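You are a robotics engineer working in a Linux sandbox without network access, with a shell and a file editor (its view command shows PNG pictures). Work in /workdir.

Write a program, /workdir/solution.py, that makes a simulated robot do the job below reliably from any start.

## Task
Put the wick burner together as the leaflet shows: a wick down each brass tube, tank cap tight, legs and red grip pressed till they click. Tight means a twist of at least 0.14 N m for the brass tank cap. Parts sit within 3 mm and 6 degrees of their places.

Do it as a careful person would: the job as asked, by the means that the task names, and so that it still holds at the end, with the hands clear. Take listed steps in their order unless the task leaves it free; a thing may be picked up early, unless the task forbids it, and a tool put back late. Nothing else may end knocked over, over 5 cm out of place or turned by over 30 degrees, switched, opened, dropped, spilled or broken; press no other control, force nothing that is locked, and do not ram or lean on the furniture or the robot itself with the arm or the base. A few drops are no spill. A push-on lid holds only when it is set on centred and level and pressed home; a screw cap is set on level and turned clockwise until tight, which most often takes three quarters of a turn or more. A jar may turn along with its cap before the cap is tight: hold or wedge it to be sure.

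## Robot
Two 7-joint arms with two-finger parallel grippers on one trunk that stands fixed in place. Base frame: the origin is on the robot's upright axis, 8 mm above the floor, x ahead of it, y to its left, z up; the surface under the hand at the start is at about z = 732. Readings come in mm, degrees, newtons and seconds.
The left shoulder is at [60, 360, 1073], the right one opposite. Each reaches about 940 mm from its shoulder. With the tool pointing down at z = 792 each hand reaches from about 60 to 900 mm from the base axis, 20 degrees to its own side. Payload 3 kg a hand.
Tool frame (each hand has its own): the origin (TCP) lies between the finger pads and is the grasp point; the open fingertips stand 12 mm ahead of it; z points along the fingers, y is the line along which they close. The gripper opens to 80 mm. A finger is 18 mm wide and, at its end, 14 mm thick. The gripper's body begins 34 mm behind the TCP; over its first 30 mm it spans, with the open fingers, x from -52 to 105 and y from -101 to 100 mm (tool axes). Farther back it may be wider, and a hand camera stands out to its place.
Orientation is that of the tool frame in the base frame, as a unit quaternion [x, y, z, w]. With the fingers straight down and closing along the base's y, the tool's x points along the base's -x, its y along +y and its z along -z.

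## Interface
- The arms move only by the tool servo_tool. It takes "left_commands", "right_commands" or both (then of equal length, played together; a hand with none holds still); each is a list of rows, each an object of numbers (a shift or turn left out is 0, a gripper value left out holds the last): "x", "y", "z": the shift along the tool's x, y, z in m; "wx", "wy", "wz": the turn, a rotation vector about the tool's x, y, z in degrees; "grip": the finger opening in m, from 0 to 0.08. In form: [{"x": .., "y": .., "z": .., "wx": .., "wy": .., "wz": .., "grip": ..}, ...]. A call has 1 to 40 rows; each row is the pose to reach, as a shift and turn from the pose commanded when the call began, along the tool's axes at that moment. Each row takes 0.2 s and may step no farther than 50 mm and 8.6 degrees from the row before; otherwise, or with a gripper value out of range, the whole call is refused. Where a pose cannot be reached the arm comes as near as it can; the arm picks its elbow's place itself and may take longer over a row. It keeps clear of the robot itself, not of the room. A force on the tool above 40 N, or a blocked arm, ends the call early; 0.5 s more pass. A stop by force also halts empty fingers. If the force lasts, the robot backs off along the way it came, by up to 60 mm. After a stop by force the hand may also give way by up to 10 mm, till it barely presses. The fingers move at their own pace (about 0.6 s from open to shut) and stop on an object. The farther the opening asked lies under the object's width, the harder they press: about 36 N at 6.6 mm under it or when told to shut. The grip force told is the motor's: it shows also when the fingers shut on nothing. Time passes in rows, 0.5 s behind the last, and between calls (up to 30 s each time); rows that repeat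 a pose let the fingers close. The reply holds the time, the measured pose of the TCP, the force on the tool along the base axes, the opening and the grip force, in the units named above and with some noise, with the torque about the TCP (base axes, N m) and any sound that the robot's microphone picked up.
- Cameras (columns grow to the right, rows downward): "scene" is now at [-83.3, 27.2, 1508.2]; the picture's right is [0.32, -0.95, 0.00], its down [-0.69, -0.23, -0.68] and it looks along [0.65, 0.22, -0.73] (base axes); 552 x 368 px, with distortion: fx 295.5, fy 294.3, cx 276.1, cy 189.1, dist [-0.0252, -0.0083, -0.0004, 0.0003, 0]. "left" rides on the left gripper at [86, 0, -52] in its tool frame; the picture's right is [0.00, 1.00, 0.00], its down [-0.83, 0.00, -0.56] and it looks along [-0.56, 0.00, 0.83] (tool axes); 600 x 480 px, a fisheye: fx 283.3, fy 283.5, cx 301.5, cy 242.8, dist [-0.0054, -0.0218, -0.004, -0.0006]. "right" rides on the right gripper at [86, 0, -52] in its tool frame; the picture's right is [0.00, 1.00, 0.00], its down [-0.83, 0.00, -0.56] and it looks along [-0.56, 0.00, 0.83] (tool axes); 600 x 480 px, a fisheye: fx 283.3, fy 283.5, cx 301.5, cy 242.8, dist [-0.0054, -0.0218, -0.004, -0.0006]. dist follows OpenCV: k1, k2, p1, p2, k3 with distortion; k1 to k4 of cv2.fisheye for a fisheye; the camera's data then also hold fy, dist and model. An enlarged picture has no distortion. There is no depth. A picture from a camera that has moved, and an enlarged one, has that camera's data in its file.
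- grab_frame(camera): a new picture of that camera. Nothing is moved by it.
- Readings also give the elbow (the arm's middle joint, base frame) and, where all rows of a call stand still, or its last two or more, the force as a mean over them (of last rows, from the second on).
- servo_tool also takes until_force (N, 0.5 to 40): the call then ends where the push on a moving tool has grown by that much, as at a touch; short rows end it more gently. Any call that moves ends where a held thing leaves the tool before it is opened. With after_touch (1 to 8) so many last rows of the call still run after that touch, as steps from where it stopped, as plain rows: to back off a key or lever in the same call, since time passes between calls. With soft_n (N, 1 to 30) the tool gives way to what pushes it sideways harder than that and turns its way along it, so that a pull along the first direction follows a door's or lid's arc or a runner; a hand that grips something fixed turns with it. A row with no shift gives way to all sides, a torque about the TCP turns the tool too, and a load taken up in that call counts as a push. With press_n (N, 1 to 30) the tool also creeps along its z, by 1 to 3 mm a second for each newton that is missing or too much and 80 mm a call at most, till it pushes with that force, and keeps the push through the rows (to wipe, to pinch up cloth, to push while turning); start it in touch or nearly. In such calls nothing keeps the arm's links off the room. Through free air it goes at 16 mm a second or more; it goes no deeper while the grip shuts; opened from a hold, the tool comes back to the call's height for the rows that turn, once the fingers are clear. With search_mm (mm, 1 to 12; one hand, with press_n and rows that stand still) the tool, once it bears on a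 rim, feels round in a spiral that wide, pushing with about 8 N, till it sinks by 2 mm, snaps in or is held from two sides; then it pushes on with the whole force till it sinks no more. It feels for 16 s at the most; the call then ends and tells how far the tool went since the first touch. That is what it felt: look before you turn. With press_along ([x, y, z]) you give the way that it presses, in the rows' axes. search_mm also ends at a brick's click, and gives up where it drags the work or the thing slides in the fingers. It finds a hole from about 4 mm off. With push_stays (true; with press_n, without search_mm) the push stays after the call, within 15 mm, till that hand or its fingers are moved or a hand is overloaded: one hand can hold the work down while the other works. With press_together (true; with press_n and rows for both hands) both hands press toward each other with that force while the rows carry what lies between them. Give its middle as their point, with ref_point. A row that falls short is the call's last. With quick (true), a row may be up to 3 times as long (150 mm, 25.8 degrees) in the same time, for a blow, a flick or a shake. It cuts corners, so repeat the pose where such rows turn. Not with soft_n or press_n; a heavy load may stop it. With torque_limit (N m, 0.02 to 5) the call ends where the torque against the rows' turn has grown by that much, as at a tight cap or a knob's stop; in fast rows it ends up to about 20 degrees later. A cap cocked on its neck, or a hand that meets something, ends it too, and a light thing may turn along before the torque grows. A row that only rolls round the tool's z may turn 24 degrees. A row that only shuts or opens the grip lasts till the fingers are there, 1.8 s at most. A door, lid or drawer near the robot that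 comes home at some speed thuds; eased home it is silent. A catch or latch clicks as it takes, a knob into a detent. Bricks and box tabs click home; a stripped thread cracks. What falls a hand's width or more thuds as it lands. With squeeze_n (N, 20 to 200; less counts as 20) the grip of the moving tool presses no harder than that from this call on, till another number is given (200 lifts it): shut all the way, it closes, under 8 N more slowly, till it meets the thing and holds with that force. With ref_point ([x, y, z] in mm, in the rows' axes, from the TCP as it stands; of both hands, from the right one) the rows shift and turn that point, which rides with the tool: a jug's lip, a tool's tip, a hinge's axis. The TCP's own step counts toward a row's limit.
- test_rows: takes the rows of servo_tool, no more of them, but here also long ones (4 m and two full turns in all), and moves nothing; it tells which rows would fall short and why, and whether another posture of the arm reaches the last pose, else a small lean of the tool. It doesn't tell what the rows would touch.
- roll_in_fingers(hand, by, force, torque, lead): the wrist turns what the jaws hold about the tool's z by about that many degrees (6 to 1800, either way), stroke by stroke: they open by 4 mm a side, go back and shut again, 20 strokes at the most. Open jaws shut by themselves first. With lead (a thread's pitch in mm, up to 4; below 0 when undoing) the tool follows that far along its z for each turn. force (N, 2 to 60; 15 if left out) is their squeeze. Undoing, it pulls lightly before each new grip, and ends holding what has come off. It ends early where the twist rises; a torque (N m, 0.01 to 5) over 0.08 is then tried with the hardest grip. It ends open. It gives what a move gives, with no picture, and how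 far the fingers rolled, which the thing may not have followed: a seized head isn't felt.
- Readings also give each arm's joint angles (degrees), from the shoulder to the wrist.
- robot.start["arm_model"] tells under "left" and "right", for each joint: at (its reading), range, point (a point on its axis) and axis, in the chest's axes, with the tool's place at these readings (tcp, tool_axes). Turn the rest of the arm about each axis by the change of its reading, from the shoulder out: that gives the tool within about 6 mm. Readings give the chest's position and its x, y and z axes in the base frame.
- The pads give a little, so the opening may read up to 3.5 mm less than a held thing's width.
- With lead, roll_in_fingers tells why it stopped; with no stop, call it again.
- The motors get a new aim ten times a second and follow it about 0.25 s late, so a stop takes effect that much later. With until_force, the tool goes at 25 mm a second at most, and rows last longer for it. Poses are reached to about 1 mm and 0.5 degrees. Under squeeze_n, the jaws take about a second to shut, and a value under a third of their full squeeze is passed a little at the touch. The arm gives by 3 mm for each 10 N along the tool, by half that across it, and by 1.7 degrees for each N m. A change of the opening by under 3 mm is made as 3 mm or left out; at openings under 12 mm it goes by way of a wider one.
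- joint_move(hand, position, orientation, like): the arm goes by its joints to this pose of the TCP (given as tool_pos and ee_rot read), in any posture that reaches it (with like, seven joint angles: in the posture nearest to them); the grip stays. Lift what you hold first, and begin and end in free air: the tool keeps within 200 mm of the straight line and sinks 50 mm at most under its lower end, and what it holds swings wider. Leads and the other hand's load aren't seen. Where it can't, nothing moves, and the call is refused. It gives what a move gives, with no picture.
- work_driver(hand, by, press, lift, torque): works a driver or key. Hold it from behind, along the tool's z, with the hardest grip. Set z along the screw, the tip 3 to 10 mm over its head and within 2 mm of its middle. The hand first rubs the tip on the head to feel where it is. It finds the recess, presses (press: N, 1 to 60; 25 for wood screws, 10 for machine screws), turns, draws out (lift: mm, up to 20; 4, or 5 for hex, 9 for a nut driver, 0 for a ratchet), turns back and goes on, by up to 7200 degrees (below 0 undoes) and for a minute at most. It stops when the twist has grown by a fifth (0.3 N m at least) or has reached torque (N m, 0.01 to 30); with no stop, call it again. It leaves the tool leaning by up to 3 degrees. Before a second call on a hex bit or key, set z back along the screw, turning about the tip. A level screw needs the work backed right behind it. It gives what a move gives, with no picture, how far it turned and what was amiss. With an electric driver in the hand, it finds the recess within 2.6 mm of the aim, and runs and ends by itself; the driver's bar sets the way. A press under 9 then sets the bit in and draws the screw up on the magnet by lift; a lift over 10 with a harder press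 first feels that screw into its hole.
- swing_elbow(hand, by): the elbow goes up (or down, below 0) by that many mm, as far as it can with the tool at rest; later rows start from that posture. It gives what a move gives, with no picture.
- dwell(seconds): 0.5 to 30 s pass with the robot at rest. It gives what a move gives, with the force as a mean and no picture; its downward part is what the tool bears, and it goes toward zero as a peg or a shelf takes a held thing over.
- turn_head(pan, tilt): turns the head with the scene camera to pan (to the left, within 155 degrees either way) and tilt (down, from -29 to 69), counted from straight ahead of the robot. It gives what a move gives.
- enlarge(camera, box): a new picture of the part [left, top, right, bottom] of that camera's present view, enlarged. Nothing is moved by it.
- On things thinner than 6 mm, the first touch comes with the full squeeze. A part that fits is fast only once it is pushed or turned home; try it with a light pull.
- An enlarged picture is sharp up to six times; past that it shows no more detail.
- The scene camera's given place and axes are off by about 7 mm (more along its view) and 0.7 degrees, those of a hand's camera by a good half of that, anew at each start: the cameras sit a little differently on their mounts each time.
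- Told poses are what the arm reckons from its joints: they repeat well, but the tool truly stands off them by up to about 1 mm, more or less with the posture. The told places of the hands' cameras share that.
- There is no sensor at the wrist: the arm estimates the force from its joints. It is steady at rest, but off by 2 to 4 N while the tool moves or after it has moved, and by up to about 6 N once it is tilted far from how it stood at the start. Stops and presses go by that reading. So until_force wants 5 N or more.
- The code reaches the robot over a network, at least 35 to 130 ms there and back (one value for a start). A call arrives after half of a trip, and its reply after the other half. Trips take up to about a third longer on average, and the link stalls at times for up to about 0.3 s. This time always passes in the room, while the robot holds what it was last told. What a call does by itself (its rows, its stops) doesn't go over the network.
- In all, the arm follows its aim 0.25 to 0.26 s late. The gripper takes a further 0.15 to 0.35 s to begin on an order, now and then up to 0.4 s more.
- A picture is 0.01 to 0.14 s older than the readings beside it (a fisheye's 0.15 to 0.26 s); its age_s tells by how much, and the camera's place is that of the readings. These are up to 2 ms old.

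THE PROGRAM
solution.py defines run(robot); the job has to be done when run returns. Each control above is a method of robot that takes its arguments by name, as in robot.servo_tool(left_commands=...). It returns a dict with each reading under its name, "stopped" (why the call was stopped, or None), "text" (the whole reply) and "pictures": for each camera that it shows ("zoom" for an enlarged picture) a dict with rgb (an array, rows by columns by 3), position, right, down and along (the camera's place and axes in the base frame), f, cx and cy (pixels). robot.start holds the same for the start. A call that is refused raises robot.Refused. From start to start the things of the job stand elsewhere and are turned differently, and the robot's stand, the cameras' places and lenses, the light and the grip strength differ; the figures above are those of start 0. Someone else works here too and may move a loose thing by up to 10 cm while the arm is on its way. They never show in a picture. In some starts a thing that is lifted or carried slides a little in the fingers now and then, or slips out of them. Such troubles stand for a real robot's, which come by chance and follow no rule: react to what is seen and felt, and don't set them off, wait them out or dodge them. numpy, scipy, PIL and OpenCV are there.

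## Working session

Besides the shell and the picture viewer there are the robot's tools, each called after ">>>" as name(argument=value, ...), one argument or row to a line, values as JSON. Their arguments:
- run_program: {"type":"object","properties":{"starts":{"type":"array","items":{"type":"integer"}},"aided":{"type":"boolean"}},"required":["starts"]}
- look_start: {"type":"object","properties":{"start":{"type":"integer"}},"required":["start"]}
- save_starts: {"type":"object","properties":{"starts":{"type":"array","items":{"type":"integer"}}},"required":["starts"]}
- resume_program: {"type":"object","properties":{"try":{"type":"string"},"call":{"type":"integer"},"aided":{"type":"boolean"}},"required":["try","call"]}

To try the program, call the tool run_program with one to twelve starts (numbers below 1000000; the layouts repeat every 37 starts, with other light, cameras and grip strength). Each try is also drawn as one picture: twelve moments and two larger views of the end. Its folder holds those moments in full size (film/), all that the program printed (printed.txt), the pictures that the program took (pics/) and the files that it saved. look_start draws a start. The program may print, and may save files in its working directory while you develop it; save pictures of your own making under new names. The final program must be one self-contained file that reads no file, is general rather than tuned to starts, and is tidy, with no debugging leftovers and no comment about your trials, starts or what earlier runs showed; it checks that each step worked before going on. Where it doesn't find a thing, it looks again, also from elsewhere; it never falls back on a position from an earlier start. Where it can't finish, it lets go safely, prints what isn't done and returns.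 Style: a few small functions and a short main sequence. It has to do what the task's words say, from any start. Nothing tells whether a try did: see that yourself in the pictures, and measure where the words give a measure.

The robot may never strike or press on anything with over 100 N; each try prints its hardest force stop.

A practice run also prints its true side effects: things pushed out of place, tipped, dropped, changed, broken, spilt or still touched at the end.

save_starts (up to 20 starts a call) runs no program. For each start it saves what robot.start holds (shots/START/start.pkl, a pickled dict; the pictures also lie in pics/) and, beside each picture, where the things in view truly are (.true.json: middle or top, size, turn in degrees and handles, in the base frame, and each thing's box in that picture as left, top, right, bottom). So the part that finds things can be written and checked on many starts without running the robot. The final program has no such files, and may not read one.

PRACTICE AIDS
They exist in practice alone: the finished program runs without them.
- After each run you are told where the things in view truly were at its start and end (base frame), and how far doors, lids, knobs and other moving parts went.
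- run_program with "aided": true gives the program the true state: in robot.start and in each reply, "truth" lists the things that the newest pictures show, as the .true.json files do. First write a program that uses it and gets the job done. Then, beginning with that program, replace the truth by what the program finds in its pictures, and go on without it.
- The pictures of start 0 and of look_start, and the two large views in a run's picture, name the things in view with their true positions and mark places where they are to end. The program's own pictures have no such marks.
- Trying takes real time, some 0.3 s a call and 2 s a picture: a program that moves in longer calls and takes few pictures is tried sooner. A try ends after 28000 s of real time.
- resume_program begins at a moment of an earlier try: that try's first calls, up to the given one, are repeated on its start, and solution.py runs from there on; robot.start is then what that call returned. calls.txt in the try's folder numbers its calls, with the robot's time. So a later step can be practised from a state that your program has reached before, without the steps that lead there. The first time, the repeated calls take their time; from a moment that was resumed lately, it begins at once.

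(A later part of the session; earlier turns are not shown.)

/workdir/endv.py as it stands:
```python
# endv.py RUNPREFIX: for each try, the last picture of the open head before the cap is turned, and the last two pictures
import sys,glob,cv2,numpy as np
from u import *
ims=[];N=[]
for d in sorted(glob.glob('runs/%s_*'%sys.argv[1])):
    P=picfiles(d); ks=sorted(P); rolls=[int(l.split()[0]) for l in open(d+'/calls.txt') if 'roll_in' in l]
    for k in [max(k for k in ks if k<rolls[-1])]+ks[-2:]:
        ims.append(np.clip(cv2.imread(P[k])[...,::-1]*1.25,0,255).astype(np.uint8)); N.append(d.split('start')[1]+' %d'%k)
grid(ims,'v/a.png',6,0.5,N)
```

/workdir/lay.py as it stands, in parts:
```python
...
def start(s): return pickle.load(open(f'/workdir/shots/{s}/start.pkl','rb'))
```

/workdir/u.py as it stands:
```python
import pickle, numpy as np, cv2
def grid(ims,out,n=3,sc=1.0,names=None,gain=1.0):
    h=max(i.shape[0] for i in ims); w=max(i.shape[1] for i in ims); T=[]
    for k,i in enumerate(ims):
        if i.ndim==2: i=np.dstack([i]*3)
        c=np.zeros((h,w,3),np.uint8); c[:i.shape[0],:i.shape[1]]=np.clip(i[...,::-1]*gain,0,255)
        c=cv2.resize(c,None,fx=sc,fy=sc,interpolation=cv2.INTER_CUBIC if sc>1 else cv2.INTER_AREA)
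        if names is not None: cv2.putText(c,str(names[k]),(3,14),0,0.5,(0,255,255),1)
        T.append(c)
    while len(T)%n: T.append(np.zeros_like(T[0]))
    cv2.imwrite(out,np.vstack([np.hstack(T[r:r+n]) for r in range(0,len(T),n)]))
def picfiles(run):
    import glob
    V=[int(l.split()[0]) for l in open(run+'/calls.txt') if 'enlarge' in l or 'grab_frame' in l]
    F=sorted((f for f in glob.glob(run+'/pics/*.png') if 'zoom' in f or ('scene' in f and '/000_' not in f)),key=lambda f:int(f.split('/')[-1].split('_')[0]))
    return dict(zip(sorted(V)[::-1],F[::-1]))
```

>>> run_program(
  starts=[1001,2003,3010,4020,5033,6048,7064,8081,9099,12345,67890,314159],
)

```text
start 1001: the program ran to its end; ended at 1517 s after 658 calls; force stops 0; side effects: none; picture: runs/037_start1001/film.png
truly, at the start (base frame, mm): wick burner tank middle [740.0, -203.0, 781.0], turned -177.0 degrees; cotton wick middle [592.0, 218.0, 772.0], turned -1.0 degrees; cotton wick middle [622.0, 218.0, 772.0], turned -1.0 degrees; cotton wick middle [652.0, 217.0, 772.0], turned -1.0 degrees; cotton wick middle [682.0, 217.0, 772.0], turned -1.0 degrees; cotton wick middle [712.0, 216.0, 772.0], turned -1.0 degrees; cotton wick middle [742.0, 216.0, 772.0], turned -1.0 degrees; cotton wick middle [772.0, 215.0, 772.0], turned -1.0 degrees; cotton wick middle [802.0, 215.0, 772.0], turned -1.0 degrees; small pierced sleeve middle [538.0, -554.0, 774.0], turned -15.0 degrees; large pierced sleeve middle [738.0, -426.0, 779.0], turned 179.0 degrees; burner jacket middle [734.0, -576.0, 791.0], turned 179.0 degrees; flame spreader middle [613.0, -439.0, 760.0], turned 179.0 degrees; pan ring middle [763.0, 96.0, 759.0], turned -179.0 degrees; burner leg middle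 [580.0, -629.0, 824.0], turned 179.0 degrees; burner leg middle [630.0, -630.0, 824.0], turned 179.0 degrees
truly, at the end (base frame, mm): wick burner tank middle [740.0, -203.0, 781.0], turned -177.0 degrees; cotton wick middle [780.0, -217.0, 810.0], turned -24.0 degrees; cotton wick middle [757.0, -241.0, 810.0], turned -28.0 degrees; cotton wick middle [778.0, -184.0, 810.0], turned -15.0 degrees; cotton wick middle [725.0, -243.0, 810.0], turned -20.0 degrees; cotton wick middle [754.0, -162.0, 810.0], turned -2.0 degrees; cotton wick middle [701.0, -220.0, 810.0], turned -4.0 degrees; cotton wick middle [722.0, -163.0, 810.0], turned -18.0 degrees; cotton wick middle [699.0, -188.0, 810.0], turned -28.0 degrees; small pierced sleeve middle [739.0, -203.0, 849.0], turned 0.0 degrees; large pierced sleeve middle [740.0, -203.0, 849.0], turned -168.0 degrees; burner jacket middle [740.0, -203.0, 861.0], turned -159.0 degrees; flame spreader middle [740.0, -202.0, 887.0], turned -133.0 degrees; pan ring middle [730.0, -198.0, 925.0], turned 63.0 degrees; burner leg middle [824.0, -148.0, 855.0], turned -165.0 degrees; burner leg middle [651.0, -157.0, 855.0], turned -88.0 degrees
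The burner is assembled.

start 2003: the program ran to its end; ended at 1399 s after 623 calls; force stops 0; side effects: none; picture: runs/037_start2003/film.png
truly, at the start (base frame, mm): wick burner tank middle [689.0, -131.0, 776.0], turned -77.0 degrees; cotton wick middle [502.0, 274.0, 767.0], turned 11.0 degrees; cotton wick middle [532.0, 280.0, 767.0], turned 11.0 degrees; cotton wick middle [561.0, 286.0, 767.0], turned 11.0 degrees; cotton wick middle [590.0, 292.0, 767.0], turned 11.0 degrees; cotton wick middle [620.0, 297.0, 767.0], turned 11.0 degrees; cotton wick middle [649.0, 303.0, 767.0], turned 11.0 degrees; cotton wick middle [679.0, 309.0, 767.0], turned 11.0 degrees; cotton wick middle [708.0, 314.0, 767.0], turned 11.0 degrees; small pierced sleeve middle [650.0, -452.0, 774.0], turned -6.0 degrees; large pierced sleeve middle [776.0, -327.0, 774.0], turned -169.0 degrees; burner jacket middle [802.0, -474.0, 786.0], turned -169.0 degrees; flame spreader middle [656.0, -365.0, 755.0], turned -169.0 degrees; pan ring middle [578.0, 169.0, 754.0], turned 100.0 degrees; burner leg middle [663.0, -557.0, 819.0], turned -169.0 degrees; burner leg middle [712.0, -548.0, 819.0], turned -169.0 degrees
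truly, at the end (base frame, mm): wick burner tank middle [690.0, -130.0, 776.0], turned -77.0 degrees; cotton wick middle [715.0, -165.0, 805.0], turned -40.0 degrees; cotton wick middle [732.0, -138.0, 805.0], turned -25.0 degrees; cotton wick middle [648.0, -123.0, 805.0], turned -14.0 degrees; cotton wick middle [666.0, -95.0, 805.0], turned -14.0 degrees; cotton wick middle [698.0, -88.0, 805.0], turned 3.0 degrees; cotton wick middle [725.0, -105.0, 805.0], turned -6.0 degrees; cotton wick middle [682.0, -173.0, 805.0], turned -17.0 degrees; cotton wick middle [655.0, -156.0, 805.0], turned -29.0 degrees; small pierced sleeve middle [689.0, -131.0, 844.0], turned 37.0 degrees; large pierced sleeve middle [690.0, -131.0, 844.0], turned -169.0 degrees; burner jacket middle [690.0, -130.0, 856.0], turned -158.0 degrees; flame spreader middle [690.0, -131.0, 882.0], turned -167.0 degrees; pan ring middle [684.0, -123.0, 920.0], turned 42.0 degrees; burner leg middle [787.0, -108.0, 850.0], turned -84.0 degrees; burner leg middle [661.0, -226.0, 850.0], turned -94.0 degrees
The burner is assembled.

start 3010: the program ran to its end; ended at 1348 s after 613 calls; force stops 0; side effects: none; picture: runs/037_start3010/film.png
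truly, at the start (base frame, mm): wick burner tank middle [711.0, -271.0, 785.0], turned -87.0 degrees; cotton wick middle [533.0, 148.0, 776.0], turned 3.0 degrees; cotton wick middle [563.0, 149.0, 776.0], turned 3.0 degrees; cotton wick middle [593.0, 151.0, 776.0], turned 3.0 degrees; cotton wick middle [623.0, 153.0, 776.0], turned 3.0 degrees; cotton wick middle [653.0, 155.0, 776.0], turned 3.0 degrees; cotton wick middle [683.0, 157.0, 776.0], turned 3.0 degrees; cotton wick middle [713.0, 158.0, 776.0], turned 3.0 degrees; cotton wick middle [743.0, 160.0, 776.0], turned 3.0 degrees; small pierced sleeve middle [616.0, -574.0, 783.0], turned -176.0 degrees; large pierced sleeve middle [729.0, -476.0, 783.0], turned -176.0 degrees; burner jacket middle [737.0, -626.0, 795.0], turned -176.0 degrees; flame spreader middle [606.0, -500.0, 764.0], turned -176.0 degrees; pan ring middle [599.0, 2.0, 763.0], turned 166.0 degrees; burner leg middle [589.0, -691.0, 828.0], turned -176.0 degrees; burner leg middle [638.0, -688.0, 828.0], turned -176.0 degrees
truly, at the end (base frame, mm): wick burner tank middle [712.0, -272.0, 785.0], turned -88.0 degrees; cotton wick middle [751.0, -288.0, 814.0], turned -52.0 degrees; cotton wick middle [751.0, -255.0, 814.0], turned -31.0 degrees; cotton wick middle [730.0, -312.0, 814.0], turned -34.0 degrees; cotton wick middle [673.0, -290.0, 814.0], turned -24.0 degrees; cotton wick middle [671.0, -257.0, 814.0], turned -24.0 degrees; cotton wick middle [696.0, -313.0, 814.0], turned -34.0 degrees; cotton wick middle [694.0, -234.0, 814.0], turned -44.0 degrees; cotton wick middle [727.0, -232.0, 814.0], turned -64.0 degrees; small pierced sleeve middle [712.0, -273.0, 853.0], turned -109.0 degrees; large pierced sleeve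 middle [713.0, -273.0, 853.0], turned 175.0 degrees; burner jacket middle [712.0, -273.0, 865.0], turned -165.0 degrees; flame spreader middle [713.0, -272.0, 891.0], turned -178.0 degrees; pan ring middle [708.0, -280.0, 929.0], turned 153.0 degrees; burner leg middle [659.0, -188.0, 859.0], turned -174.0 degrees; burner leg middle [665.0, -361.0, 859.0], turned -115.0 degrees
The burner is assembled.

start 4020: the program ran to its end; ended at 1509 s after 687 calls; force stops 0; side effects: none; picture: runs/037_start4020/film.png
truly, at the start (base frame, mm): wick burner tank middle [627.0, -316.0, 789.0], turned -103.0 degrees; cotton wick middle [607.0, 122.0, 780.0], turned -13.0 degrees; cotton wick middle [636.0, 116.0, 780.0], turned -13.0 degrees; cotton wick middle [665.0, 109.0, 780.0], turned -13.0 degrees; cotton wick middle [694.0, 102.0, 780.0], turned -13.0 degrees; cotton wick middle [723.0, 95.0, 780.0], turned -13.0 degrees; cotton wick middle [753.0, 88.0, 780.0], turned -13.0 degrees; cotton wick middle [782.0, 81.0, 780.0], turned -13.0 degrees; cotton wick middle [811.0, 74.0, 780.0], turned -13.0 degrees; small pierced sleeve middle [473.0, -598.0, 787.0], turned 167.0 degrees; large pierced sleeve middle [610.0, -538.0, 787.0], turned 167.0 degrees; burner jacket middle [574.0, -684.0, 799.0], turned 167.0 degrees; flame spreader middle [485.0, -524.0, 768.0], turned 167.0 degrees; pan ring middle [735.0, -80.0, 767.0], turned -21.0 degrees; burner leg middle [413.0, -702.0, 832.0], turned 167.0 degrees; burner leg middle [461.0, -713.0, 832.0], turned 167.0 degrees
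truly, at the end (base frame, mm): wick burner tank middle [626.0, -317.0, 789.0], turned -104.0 degrees; cotton wick middle [601.0, -352.0, 818.0], turned -7.0 degrees; cotton wick middle [632.0, -360.0, 818.0], turned -57.0 degrees; cotton wick middle [668.0, -311.0, 818.0], turned -48.0 degrees; cotton wick middle [660.0, -343.0, 818.0], turned -58.0 degrees; cotton wick middle [584.0, -323.0, 818.0], turned -33.0 degrees; cotton wick middle [652.0, -283.0, 818.0], turned -53.0 degrees; cotton wick middle [620.0, -275.0, 818.0], turned -52.0 degrees; cotton wick middle [592.0, -291.0, 818.0], turned -53.0 degrees; small pierced sleeve middle [627.0, -317.0, 857.0], turned -113.0 degrees; large pierced sleeve middle [627.0, -318.0, 857.0], turned 173.0 degrees; burner jacket middle [626.0, -318.0, 869.0], turned -154.0 degrees; flame spreader middle [627.0, -318.0, 895.0], turned -168.0 degrees; pan ring middle [636.0, -319.0, 933.0], turned -104.0 degrees; burner leg middle [599.0, -221.0, 863.0], turned -137.0 degrees; burner leg middle [556.0, -389.0, 863.0], turned -137.0 degrees
The burner is assembled.

start 5033: the program ran to its end; ended at 1369 s after 624 calls; force stops 0; side effects: none; picture: runs/037_start5033/film.png
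truly, at the start (base frame, mm): wick burner tank middle [691.0, -229.0, 791.0], turned -89.0 degrees; cotton wick middle [551.0, 186.0, 782.0], turned 1.0 degrees; cotton wick middle [581.0, 187.0, 782.0], turned 1.0 degrees; cotton wick middle [611.0, 187.0, 782.0], turned 1.0 degrees; cotton wick middle [641.0, 188.0, 782.0], turned 1.0 degrees; cotton wick middle [671.0, 188.0, 782.0], turned 1.0 degrees; cotton wick middle [701.0, 189.0, 782.0], turned 1.0 degrees; cotton wick middle [731.0, 189.0, 782.0], turned 1.0 degrees; cotton wick middle [761.0, 190.0, 782.0], turned 1.0 degrees; small pierced sleeve middle [578.0, -562.0, 789.0], turned 83.0 degrees; large pierced sleeve middle [716.0, -453.0, 789.0], turned -179.0 degrees; burner jacket middle [717.0, -603.0, 801.0], turned -179.0 degrees; flame spreader middle [592.0, -470.0, 771.0], turned -179.0 degrees; pan ring middle [659.0, 22.0, 769.0], turned -179.0 degrees; burner leg middle [565.0, -661.0, 835.0], turned -179.0 degrees; burner leg middle [615.0, -660.0, 835.0], turned -179.0 degrees
truly, at the end (base frame, mm): wick burner tank middle [690.0, -230.0, 791.0], turned -89.0 degrees; cotton wick middle [730.0, -245.0, 820.0], turned -55.0 degrees; cotton wick middle [707.0, -269.0, 820.0], turned -36.0 degrees; cotton wick middle [730.0, -212.0, 820.0], turned -35.0 degrees; cotton wick middle [675.0, -270.0, 820.0], turned -25.0 degrees; cotton wick middle [707.0, -190.0, 820.0], turned -37.0 degrees; cotton wick middle [651.0, -247.0, 820.0], turned -58.0 degrees; cotton wick middle [673.0, -191.0, 820.0], turned -39.0 degrees; cotton wick middle [651.0, -213.0, 820.0], turned -39.0 degrees; small pierced sleeve middle [690.0, -230.0, 859.0], turned 129.0 degrees; large pierced sleeve middle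 [690.0, -229.0, 859.0], turned -70.0 degrees; burner jacket middle [689.0, -229.0, 871.0], turned -157.0 degrees; flame spreader middle [690.0, -229.0, 898.0], turned -159.0 degrees; pan ring middle [699.0, -229.0, 935.0], turned -89.0 degrees; burner leg middle [790.0, -228.0, 866.0], turned -95.0 degrees; burner leg middle [642.0, -317.0, 866.0], turned -105.0 degrees
The burner is assembled.

start 6048: the program ran to its end; ended at 1375 s after 616 calls; force stops 0; side effects: none; picture: runs/037_start6048/film.png
truly, at the start (base frame, mm): wick burner tank middle [732.0, -151.0, 789.0], turned -82.0 degrees; cotton wick middle [539.0, 250.0, 780.0], turned 9.0 degrees; cotton wick middle [569.0, 254.0, 780.0], turned 9.0 degrees; cotton wick middle [599.0, 259.0, 780.0], turned 9.0 degrees; cotton wick middle [628.0, 263.0, 780.0], turned 9.0 degrees; cotton wick middle [658.0, 268.0, 780.0], turned 9.0 degrees; cotton wick middle [688.0, 272.0, 780.0], turned 9.0 degrees; cotton wick middle [717.0, 277.0, 780.0], turned 9.0 degrees; cotton wick middle [747.0, 281.0, 780.0], turned 9.0 degrees; small pierced sleeve middle [682.0, -469.0, 787.0], turned -171.0 degrees; large pierced sleeve middle [788.0, -362.0, 787.0], turned -171.0 degrees; burner jacket middle [808.0, -511.0, 799.0], turned -171.0 degrees; flame spreader middle [666.0, -395.0, 768.0], turned -171.0 degrees; pan ring middle [640.0, 112.0, 767.0], turned 116.0 degrees; burner leg middle [665.0, -588.0, 832.0], turned -171.0 degrees; burner leg middle [714.0, -580.0, 832.0], turned -171.0 degrees
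truly, at the end (base frame, mm): wick burner tank middle [734.0, -150.0, 789.0], turned -81.0 degrees; cotton wick middle [775.0, -161.0, 818.0], turned -33.0 degrees; cotton wick middle [756.0, -188.0, 818.0], turned -21.0 degrees; cotton wick middle [770.0, -128.0, 818.0], turned -43.0 degrees; cotton wick middle [724.0, -191.0, 818.0], turned -21.0 degrees; cotton wick middle [698.0, -172.0, 818.0], turned -53.0 degrees; cotton wick middle [745.0, -108.0, 818.0], turned -42.0 degrees; cotton wick middle [692.0, -140.0, 818.0], turned -25.0 degrees; cotton wick middle [712.0, -114.0, 818.0], turned -9.0 degrees; small pierced sleeve middle [734.0, -150.0, 857.0], turned -98.0 degrees; large pierced sleeve middle [735.0, -150.0, 857.0], turned -174.0 degrees; burner jacket middle [734.0, -150.0, 869.0], turned -141.0 degrees; flame spreader middle [736.0, -150.0, 895.0], turned -163.0 degrees; pan ring middle [728.0, -143.0, 933.0], turned 38.0 degrees; burner leg middle [833.0, -136.0, 863.0], turned -92.0 degrees; burner leg middle [697.0, -243.0, 863.0], turned -112.0 degrees
The burner is assembled.

start 7064: the program ran to its end; ended at 1449 s after 621 calls; force stops 0; side effects: none; picture: runs/037_start7064/film.png
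truly, at the start (base frame, mm): wick burner tank middle [689.0, -43.0, 777.0], turned 175.0 degrees; cotton wick middle [572.0, 374.0, 768.0], turned 0.0 degrees; cotton wick middle [602.0, 374.0, 768.0], turned 0.0 degrees; cotton wick middle [632.0, 374.0, 768.0], turned 0.0 degrees; cotton wick middle [662.0, 374.0, 768.0], turned 0.0 degrees; cotton wick middle [692.0, 374.0, 768.0], turned 0.0 degrees; cotton wick middle [722.0, 374.0, 768.0], turned 0.0 degrees; cotton wick middle [752.0, 374.0, 768.0], turned 0.0 degrees; cotton wick middle [782.0, 374.0, 768.0], turned 0.0 degrees; small pierced sleeve middle [611.0, -350.0, 775.0], turned 180.0 degrees; large pierced sleeve middle [732.0, -261.0, 775.0], turned 180.0 degrees; burner jacket middle [755.0, -421.0, 787.0], turned 20.0 degrees; flame spreader middle [607.0, -275.0, 756.0], turned 180.0 degrees; pan ring middle [634.0, 220.0, 755.0], turned -95.0 degrees; burner leg middle [575.0, -465.0, 820.0], turned 180.0 degrees; burner leg middle [625.0, -465.0, 820.0], turned 180.0 degrees
truly, at the end (base frame, mm): wick burner tank middle [686.0, -41.0, 777.0], turned 173.0 degrees; cotton wick middle [665.0, -78.0, 806.0], turned -37.0 degrees; cotton wick middle [707.0, -3.0, 806.0], turned -26.0 degrees; cotton wick middle [723.0, -62.0, 806.0], turned -57.0 degrees; cotton wick middle [698.0, -82.0, 806.0], turned -32.0 degrees; cotton wick middle [727.0, -29.0, 806.0], turned -36.0 degrees; cotton wick middle [645.0, -52.0, 806.0], turned -36.0 degrees; cotton wick middle [675.0, 0.0, 806.0], turned -36.0 degrees; cotton wick middle [649.0, -20.0, 806.0], turned -27.0 degrees; small pierced sleeve middle [687.0, -41.0, 845.0], turned -112.0 degrees; large pierced sleeve middle [688.0, -41.0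, 845.0], turned -169.0 degrees; burner jacket middle [685.0, -41.0, 857.0], turned 44.0 degrees; flame spreader middle [687.0, -41.0, 883.0], turned 163.0 degrees; pan ring middle [695.0, -37.0, 921.0], turned -67.0 degrees; burner leg middle [778.0, -1.0, 852.0], turned -95.0 degrees; burner leg middle [675.0, -140.0, 852.0], turned -106.0 degrees
The burner is assembled.

start 8081: the program ran to its end; ended at 1370 s after 635 calls; force stops 0; side effects: none; picture: runs/037_start8081/film.png
truly, at the start (base frame, mm): wick burner tank middle [621.0, -225.0, 774.0], turned -174.0 degrees; cotton wick middle [539.0, 200.0, 765.0], turned 3.0 degrees; cotton wick middle [569.0, 201.0, 765.0], turned 3.0 degrees; cotton wick middle [599.0, 203.0, 765.0], turned 3.0 degrees; cotton wick middle [629.0, 204.0, 765.0], turned 3.0 degrees; cotton wick middle [659.0, 205.0, 765.0], turned 3.0 degrees; cotton wick middle [689.0, 207.0, 765.0], turned 3.0 degrees; cotton wick middle [719.0, 208.0, 765.0], turned 3.0 degrees; cotton wick middle [749.0, 209.0, 765.0], turned 3.0 degrees; small pierced sleeve middle [533.0, -586.0, 768.0], turned -74.0 degrees; large pierced sleeve middle [723.0, -434.0, 772.0], turned -177.0 degrees; burner jacket middle [728.0, -584.0, 784.0], turned -177.0 degrees; flame spreader middle [599.0, -455.0, 754.0], turned -177.0 degrees; pan ring middle [628.0, 54.0, 752.0], turned -14.0 degrees; burner leg middle [577.0, -646.0, 818.0], turned -177.0 degrees; burner leg middle [627.0, -644.0, 818.0], turned -177.0 degrees
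truly, at the end (base frame, mm): wick burner tank middle [619.0, -224.0, 774.0], turned -173.0 degrees; cotton wick middle [640.0, -261.0, 803.0], turned -39.0 degrees; cotton wick middle [660.0, -235.0, 803.0], turned -42.0 degrees; cotton wick middle [607.0, -264.0, 803.0], turned -40.0 degrees; cotton wick middle [656.0, -203.0, 803.0], turned -20.0 degrees; cotton wick middle [582.0, -244.0, 803.0], turned -42.0 degrees; cotton wick middle [631.0, -182.0, 803.0], turned -32.0 degrees; cotton wick middle [577.0, -211.0, 803.0], turned -35.0 degrees; cotton wick middle [598.0, -186.0, 803.0], turned -33.0 degrees; small pierced sleeve middle [619.0, -224.0, 842.0], turned -65.0 degrees; large pierced sleeve middle [620.0, -223.0, 842.0], turned -160.0 degrees; burner jacket middle [620.0, -224.0, 854.0], turned -147.0 degrees; flame spreader middle [620.0, -223.0, 881.0], turned -150.0 degrees; pan ring middle [627.0, -217.0, 918.0], turned -53.0 degrees; burner leg middle [700.0, -164.0, 849.0], turned -160.0 degrees; burner leg middle [527.0, -184.0, 849.0], turned -139.0 degrees
The burner is assembled.

start 9099: the program ran to its end; ended at 1585 s after 676 calls; force stops 0; side effects: none; picture: runs/037_start9099/film.png
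truly, at the start (base frame, mm): wick burner tank middle [689.0, -43.0, 781.0], turned 175.0 degrees; cotton wick middle [572.0, 374.0, 772.0], turned 0.0 degrees; cotton wick middle [602.0, 374.0, 772.0], turned 0.0 degrees; cotton wick middle [632.0, 374.0, 772.0], turned 0.0 degrees; cotton wick middle [662.0, 374.0, 772.0], turned 0.0 degrees; cotton wick middle [692.0, 374.0, 772.0], turned 0.0 degrees; cotton wick middle [722.0, 374.0, 772.0], turned 0.0 degrees; cotton wick middle [752.0, 374.0, 772.0], turned 0.0 degrees; cotton wick middle [782.0, 374.0, 772.0], turned 0.0 degrees; small pierced sleeve middle [611.0, -350.0, 779.0], turned 180.0 degrees; large pierced sleeve middle [732.0, -261.0, 779.0], turned 180.0 degrees; burner jacket middle [755.0, -421.0, 791.0], turned 20.0 degrees; flame spreader middle [607.0, -275.0, 761.0], turned 180.0 degrees; pan ring middle [634.0, 220.0, 759.0], turned -95.0 degrees; burner leg middle [575.0, -465.0, 825.0], turned 180.0 degrees; burner leg middle [625.0, -465.0, 825.0], turned 180.0 degrees
truly, at the end (base frame, mm): wick burner tank middle [689.0, -42.0, 781.0], turned 175.0 degrees; cotton wick middle [669.0, -80.0, 810.0], turned -36.0 degrees; cotton wick middle [709.0, -4.0, 810.0], turned -26.0 degrees; cotton wick middle [727.0, -62.0, 810.0], turned -59.0 degrees; cotton wick middle [702.0, -82.0, 810.0], turned -32.0 degrees; cotton wick middle [731.0, -29.0, 810.0], turned -16.0 degrees; cotton wick middle [648.0, -55.0, 810.0], turned -35.0 degrees; cotton wick middle [677.0, -1.0, 810.0], turned -36.0 degrees; cotton wick middle [651.0, -22.0, 810.0], turned -44.0 degrees; small pierced sleeve middle [689.0, -42.0, 849.0], turned -106.0 degrees; large pierced sleeve middle [690.0, -42.0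, 849.0], turned -173.0 degrees; burner jacket middle [689.0, -41.0, 861.0], turned 53.0 degrees; flame spreader middle [690.0, -41.0, 888.0], turned 99.0 degrees; pan ring middle [698.0, -39.0, 925.0], turned -65.0 degrees; burner leg middle [780.0, 0.0, 856.0], turned -94.0 degrees; burner leg middle [608.0, 16.0, 856.0], turned -173.0 degrees
The burner is assembled.

start 12345: the program ran to its end; ended at 1611 s after 714 calls; force stops 0; side effects: none; picture: runs/037_start12345/film.png
truly, at the start (base frame, mm): wick burner tank middle [627.0, -316.0, 787.0], turned -103.0 degrees; cotton wick middle [607.0, 122.0, 778.0], turned -13.0 degrees; cotton wick middle [636.0, 116.0, 778.0], turned -13.0 degrees; cotton wick middle [665.0, 109.0, 778.0], turned -13.0 degrees; cotton wick middle [694.0, 102.0, 778.0], turned -13.0 degrees; cotton wick middle [723.0, 95.0, 778.0], turned -13.0 degrees; cotton wick middle [753.0, 88.0, 778.0], turned -13.0 degrees; cotton wick middle [782.0, 81.0, 778.0], turned -13.0 degrees; cotton wick middle [811.0, 74.0, 778.0], turned -13.0 degrees; small pierced sleeve middle [473.0, -598.0, 785.0], turned 167.0 degrees; large pierced sleeve middle [610.0, -538.0, 785.0], turned 167.0 degrees; burner jacket middle [574.0, -684.0, 797.0], turned 167.0 degrees; flame spreader middle [485.0, -524.0, 767.0], turned 167.0 degrees; pan ring middle [735.0, -80.0, 765.0], turned -21.0 degrees; burner leg middle [413.0, -702.0, 831.0], turned 167.0 degrees; burner leg middle [461.0, -713.0, 831.0], turned 167.0 degrees
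truly, at the end (base frame, mm): wick burner tank middle [626.0, -318.0, 787.0], turned -104.0 degrees; cotton wick middle [601.0, -352.0, 816.0], turned -7.0 degrees; cotton wick middle [632.0, -360.0, 816.0], turned -57.0 degrees; cotton wick middle [668.0, -311.0, 816.0], turned -47.0 degrees; cotton wick middle [661.0, -343.0, 816.0], turned -34.0 degrees; cotton wick middle [584.0, -324.0, 816.0], turned -34.0 degrees; cotton wick middle [652.0, -283.0, 816.0], turned -51.0 degrees; cotton wick middle [619.0, -275.0, 816.0], turned -51.0 degrees; cotton wick middle [591.0, -292.0, 816.0], turned -48.0 degrees; small pierced sleeve middle [626.0, -318.0, 855.0], turned -112.0 degrees; large pierced sleeve middle [627.0, -318.0, 855.0], turned -120.0 degrees; burner jacket middle [626.0, -317.0, 867.0], turned -152.0 degrees; flame spreader middle [627.0, -318.0, 894.0], turned -167.0 degrees; pan ring middle [635.0, -320.0, 931.0], turned -104.0 degrees; burner leg middle [598.0, -222.0, 862.0], turned -166.0 degrees; burner leg middle [557.0, -390.0, 862.0], turned -136.0 degrees
The burner is assembled.

start 67890: the program ran to its end; ended at 1407 s after 628 calls; force stops 0; side effects: none; picture: runs/037_start67890/film.png
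truly, at the start (base frame, mm): wick burner tank middle [694.0, -177.0, 781.0], turned -85.0 degrees; cotton wick middle [550.0, 246.0, 772.0], turned 2.0 degrees; cotton wick middle [580.0, 247.0, 772.0], turned 2.0 degrees; cotton wick middle [610.0, 249.0, 772.0], turned 2.0 degrees; cotton wick middle [640.0, 250.0, 772.0], turned 2.0 degrees; cotton wick middle [670.0, 251.0, 772.0], turned 2.0 degrees; cotton wick middle [700.0, 252.0, 772.0], turned 2.0 degrees; cotton wick middle [730.0, 253.0, 772.0], turned 2.0 degrees; cotton wick middle [760.0, 254.0, 772.0], turned 2.0 degrees; small pierced sleeve middle [611.0, -484.0, 779.0], turned -178.0 degrees; large pierced sleeve middle [727.0, -390.0, 779.0], turned -178.0 degrees; burner jacket middle [731.0, -540.0, 791.0], turned -178.0 degrees; flame spreader middle [603.0, -409.0, 760.0], turned -178.0 degrees; pan ring middle [698.0, 73.0, 759.0], turned 90.0 degrees; burner leg middle [580.0, -600.0, 824.0], turned -178.0 degrees; burner leg middle [630.0, -598.0, 824.0], turned -178.0 degrees
truly, at the end (base frame, mm): wick burner tank middle [695.0, -178.0, 781.0], turned -85.0 degrees; cotton wick middle [737.0, -191.0, 810.0], turned -31.0 degrees; cotton wick middle [716.0, -215.0, 810.0], turned -21.0 degrees; cotton wick middle [682.0, -218.0, 810.0], turned -53.0 degrees; cotton wick middle [733.0, -158.0, 810.0], turned -32.0 degrees; cotton wick middle [656.0, -197.0, 810.0], turned -35.0 degrees; cotton wick middle [707.0, -136.0, 810.0], turned -23.0 degrees; cotton wick middle [675.0, -140.0, 810.0], turned -25.0 degrees; cotton wick middle [654.0, -164.0, 810.0], turned -35.0 degrees; small pierced sleeve middle [695.0, -178.0, 849.0], turned -103.0 degrees; large pierced sleeve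 middle [696.0, -178.0, 849.0], turned 177.0 degrees; burner jacket middle [695.0, -178.0, 861.0], turned -141.0 degrees; flame spreader middle [696.0, -177.0, 887.0], turned -162.0 degrees; pan ring middle [689.0, -170.0, 925.0], turned 35.0 degrees; burner leg middle [638.0, -96.0, 856.0], turned -123.0 degrees; burner leg middle [653.0, -268.0, 856.0], turned -124.0 degrees
The burner is assembled.

start 314159: the program ran to its end; ended at 1426 s after 615 calls; force stops 0; side effects: none; picture: runs/037_start314159/film.png
truly, at the start (base frame, mm): wick burner tank middle [752.0, -66.0, 781.0], turned -171.0 degrees; cotton wick middle [523.0, 309.0, 772.0], turned 10.0 degrees; cotton wick middle [553.0, 314.0, 772.0], turned 10.0 degrees; cotton wick middle [582.0, 319.0, 772.0], turned 10.0 degrees; cotton wick middle [612.0, 325.0, 772.0], turned 10.0 degrees; cotton wick middle [641.0, 330.0, 772.0], turned 10.0 degrees; cotton wick middle [671.0, 335.0, 772.0], turned 10.0 degrees; cotton wick middle [700.0, 341.0, 772.0], turned 10.0 degrees; cotton wick middle [730.0, 346.0, 772.0], turned 10.0 degrees; small pierced sleeve middle [688.0, -405.0, 779.0], turned -170.0 degrees; large pierced sleeve middle [790.0, -295.0, 779.0], turned -170.0 degrees; burner jacket middle [815.0, -443.0, 791.0], turned -170.0 degrees; flame spreader middle [670.0, -332.0, 760.0], turned -170.0 degrees; pan ring middle [656.0, 164.0, 759.0], turned -170.0 degrees; burner leg middle [674.0, -525.0, 824.0], turned -170.0 degrees; burner leg middle [723.0, -516.0, 824.0], turned -170.0 degrees
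truly, at the end (base frame, mm): wick burner tank middle [754.0, -64.0, 781.0], turned -172.0 degrees; cotton wick middle [795.0, -74.0, 810.0], turned -31.0 degrees; cotton wick middle [775.0, -101.0, 810.0], turned -22.0 degrees; cotton wick middle [743.0, -106.0, 810.0], turned -64.0 degrees; cotton wick middle [712.0, -53.0, 810.0], turned 8.0 degrees; cotton wick middle [732.0, -27.0, 810.0], turned 1.0 degrees; cotton wick middle [764.0, -22.0, 810.0], turned -10.0 degrees; cotton wick middle [716.0, -85.0, 810.0], turned -23.0 degrees; cotton wick middle [791.0, -42.0, 810.0], turned -1.0 degrees; small pierced sleeve middle [754.0, -64.0, 849.0], turned -112.0 degrees; large pierced sleeve middle [755.0, -63.0, 849.0], turned -110.0 degrees; burner jacket middle [755.0, -63.0, 861.0], turned -133.0 degrees; flame spreader middle [754.0, -63.0, 887.0], turned -141.0 degrees; pan ring middle [755.0, -74.0, 925.0], turned -172.0 degrees; burner leg middle [768.0, -163.0, 855.0], turned -143.0 degrees; burner leg middle [661.0, -27.0, 855.0], turned -152.0 degrees
The burner is assembled.
```

```bash
cd /workdir; md5sum solution.py; python3 endv.py 037 && echo ok; sed -n 38,44p runs/037_start9099/calls.txt | cut -c1-250; grep -h roll_in runs/037_start9099/calls.txt | tail -3 | cut -c1-250; for d in runs/037_*; do echo "$d rolls $(grep -c roll_in $d/calls.txt) test_rows $(grep -c test_rows $d/calls.txt) left $(grep -c 'left the tool' $d/calls.txt) twist $(grep -c twist $d/calls.txt)"; done
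```

```text
d48765467b8f6d80b1a5a3c7ca9c330b  solution.py
ok
38 142.7 s enlarge
39 146.0 s servo_tool
40 146.1 s enlarge
41 155.7 s servo_tool
42 156.8 s joint_move
43 156.8 s test_rows
44 156.9 s test_rows
340 814.1 s roll_in_fingers
345 836.3 s roll_in_fingers
350 858.0 s roll_in_fingers
runs/037_start1001 rolls 18 test_rows 54 left 0 twist 0
runs/037_start12345 rolls 18 test_rows 64 left 0 twist 0
runs/037_start2003 rolls 18 test_rows 52 left 0 twist 0
runs/037_start3010 rolls 18 test_rows 62 left 0 twist 0
runs/037_start314159 rolls 17 test_rows 51 left 0 twist 0
runs/037_start4020 rolls 17 test_rows 63 left 0 twist 0
runs/037_start5033 rolls 17 test_rows 60 left 0 twist 0
runs/037_start6048 rolls 17 test_rows 57 left 0 twist 0
runs/037_start67890 rolls 18 test_rows 53 left 0 twist 0
runs/037_start7064 rolls 18 test_rows 46 left 0 twist 0
runs/037_start8081 rolls 17 test_rows 60 left 0 twist 0
runs/037_start9099 rolls 17 test_rows 55 left 0 twist 0
```

View /workdir/v/a.png

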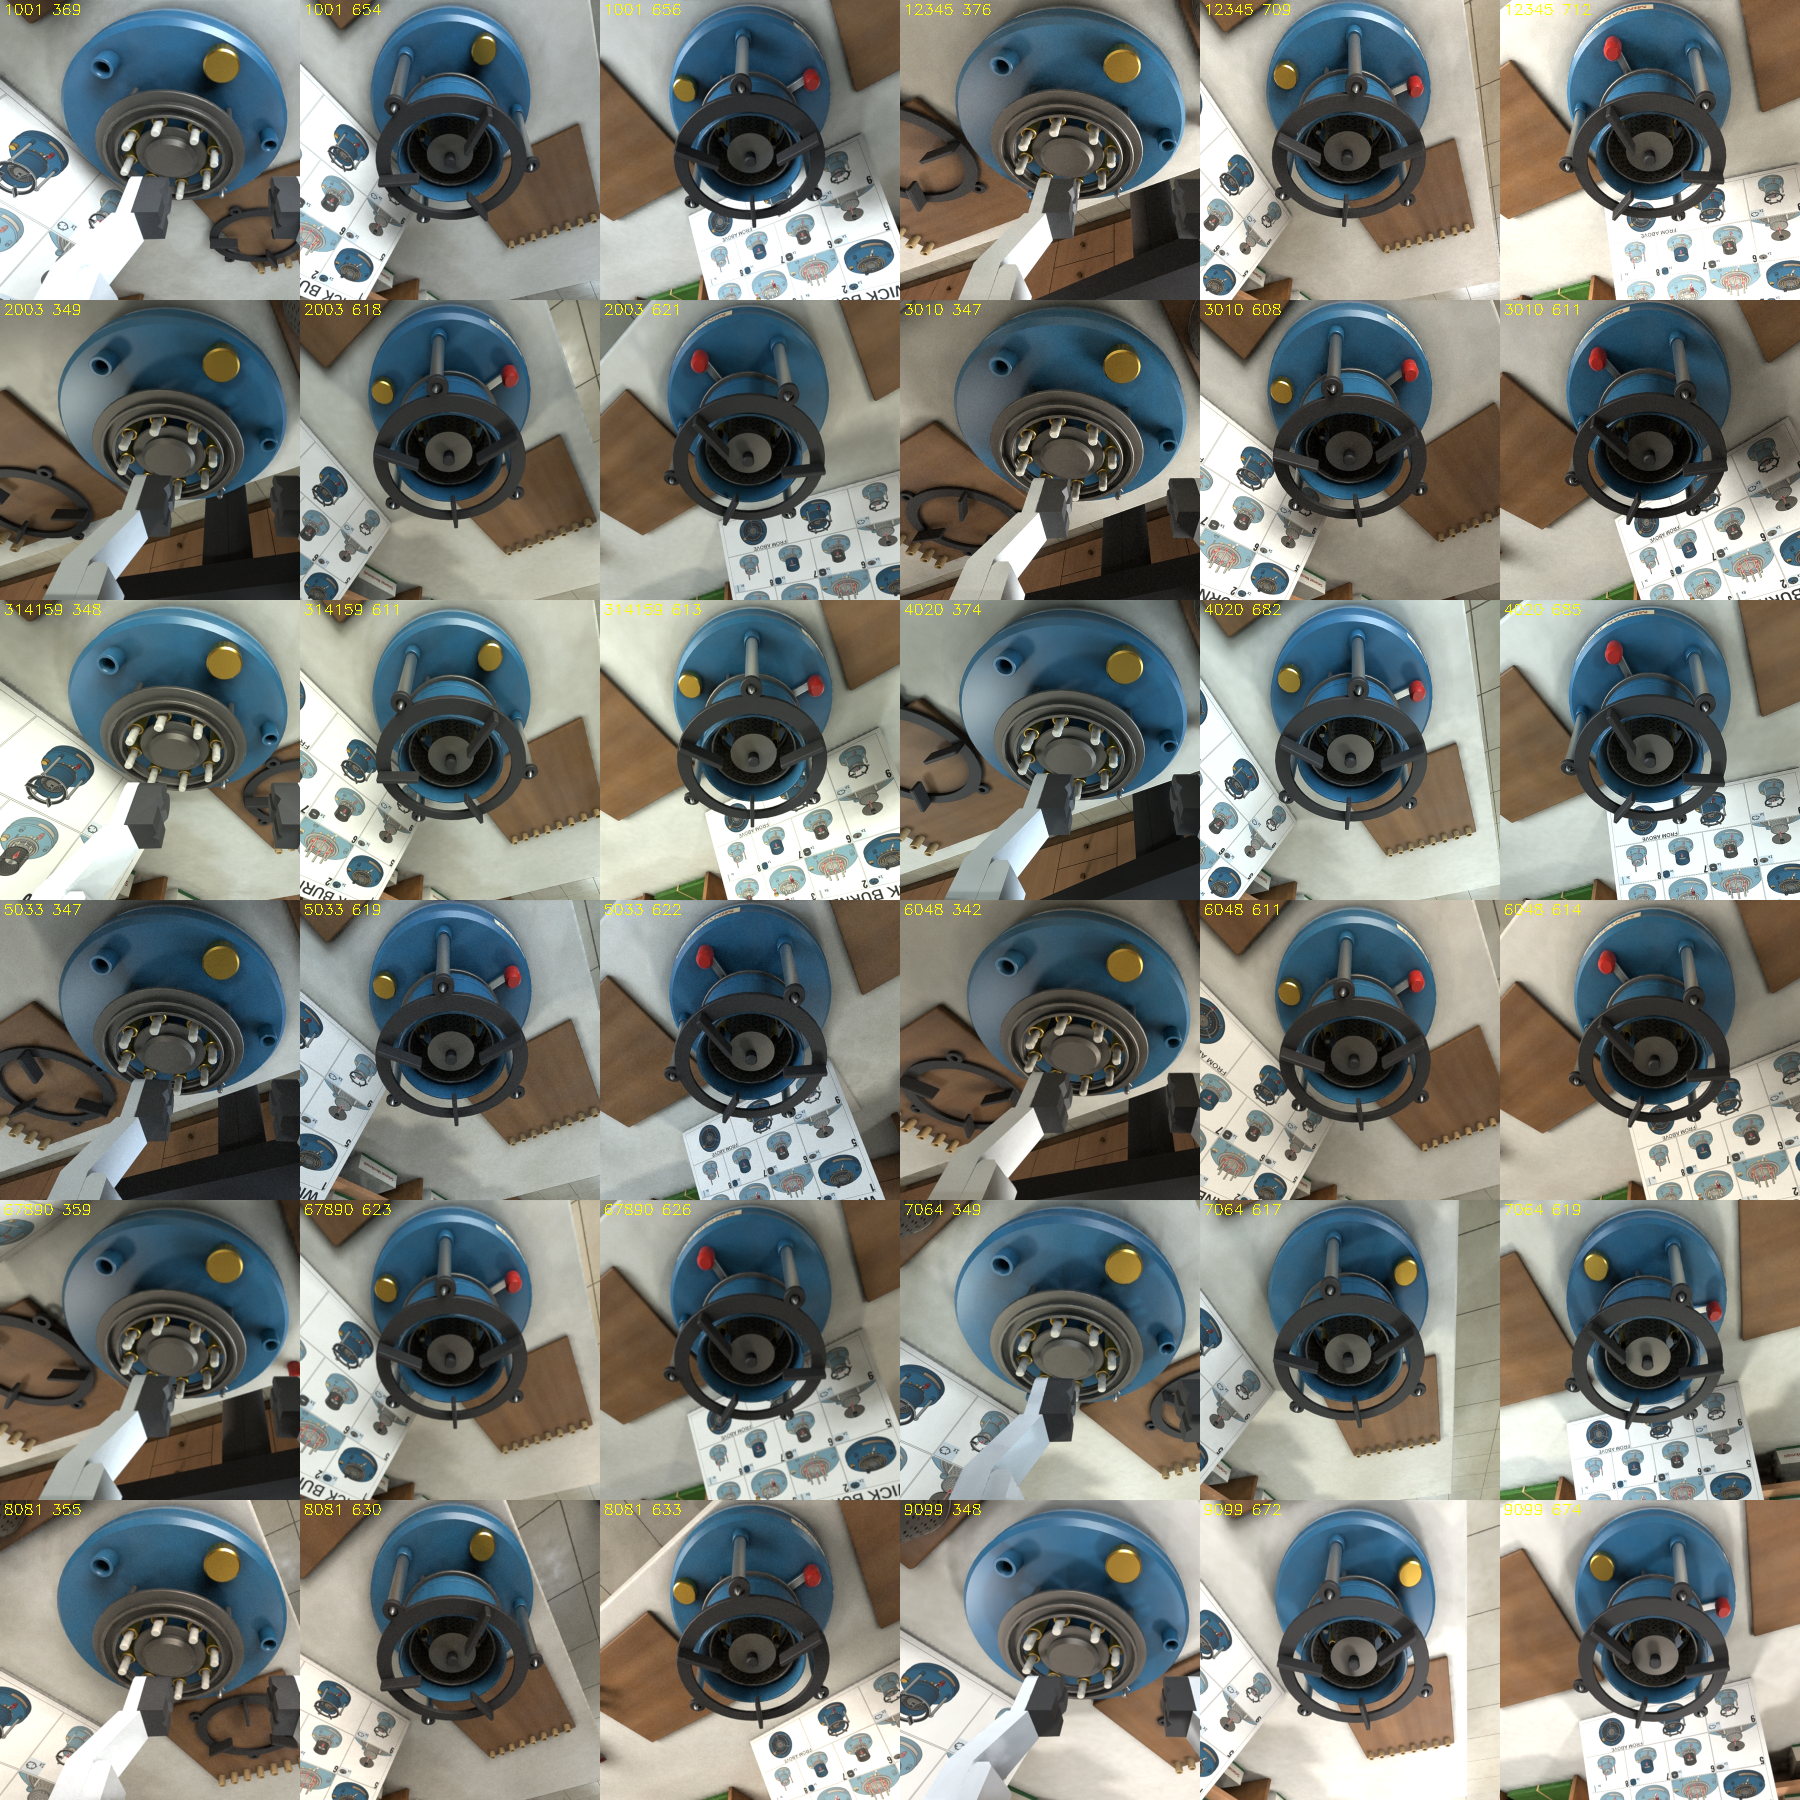

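```bash
cd /workdir; cat > t39.py <<'E'
import glob,re,sys
for d in sorted(glob.glob('runs/%s_*'%sys.argv[1])):
    L=[l.split() for l in open(d+'/calls.txt') if l[0].isdigit()]
    s=''.join({'servo_tool':'s','enlarge':'E','test_rows':'T','joint_move':'j','roll_in_fingers':'R'}.get(l[3],'?') for l in L)
    cuts=[m.start() for m in re.finditer('TT+',s)]+[len(s)]
    print(d[14:],' '.join('%s:%d'%(L[a][0],s[a:b].count('E')) if s[a:b].count('E')!=8 else '.' for a,b in zip(cuts,cuts[1:])))
E
python3 t39.py 037
```

```text
1001 . . . . . . . . 299:13 . . 432:10 . . . . . . .
12345 . . . . . . . . . 306:13 385:6 413:10 . . 513:10 . . . . . .
2003 . . . . . . . . 278:13 . . . . . . . . .
3010 . . . . . . . . 276:13 . . . . . . . . .
314159 . . . . . 187:10 . . 280:13 . . . . . . . . .
4020 . . . . . . . . . 305:13 383:6 411:10 . . . . . . . .
5033 . . . . . . . . 277:13 . . . . . . . . .
6048 . . . . . . . . 272:13 . . . . . . . . .
67890 . . . . . . . . 288:13 . . . . . . . . .
7064 . . . . . . . . 277:13 . . . . . . . . .
8081 . . . . . . . . 287:13 . . . . . . . . .
9099 . . . . . . . . 281:13 . . 419:10 . . . . . . . .
```

```bash
cd /workdir; cat > t40.py <<'E'
from u import *
import cv2,numpy as np
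ims=[];N=[]
for s,a in (('9099',419),('1001',432),('12345',513),('314159',187)):
    d='runs/037_start'+s; P=picfiles(d)
    L=[l.split() for l in open(d+'/calls.txt') if l[0].isdigit()]
    print(s,''.join({'servo_tool':'s','enlarge':'E','test_rows':'T','joint_move':'j'}.get(l[3],'?') for l in L[a-1:a+48]))
    for k in [k for k in sorted(P) if k>a][:10]:
        ims.append(np.clip(cv2.imread(P[k])[...,::-1]*1.25,0,255).astype(np.uint8)); N.append('%s %d'%(s,k))
grid(ims,'v/a.png',10,0.33,N)
E
python3 t40.py && echo ok
```

```text
9099 TTsEsEssEsEsEsEsEsEsEsETTsEsEssssEsEsEsEsEsETTssE
1001 TTsEsEssEsEsEsEsEsEsEsETTTsEsEsssssssEEsEEsssssTE
12345 TTsEsEssEsEsEsEsEsEsEsETTsEsEsssssssEEsEEsssssjsE
314159 TTsEsEsssssssEEsEEsssEEsssssjsEsEsjTTsEsEsssssssE
ok
```

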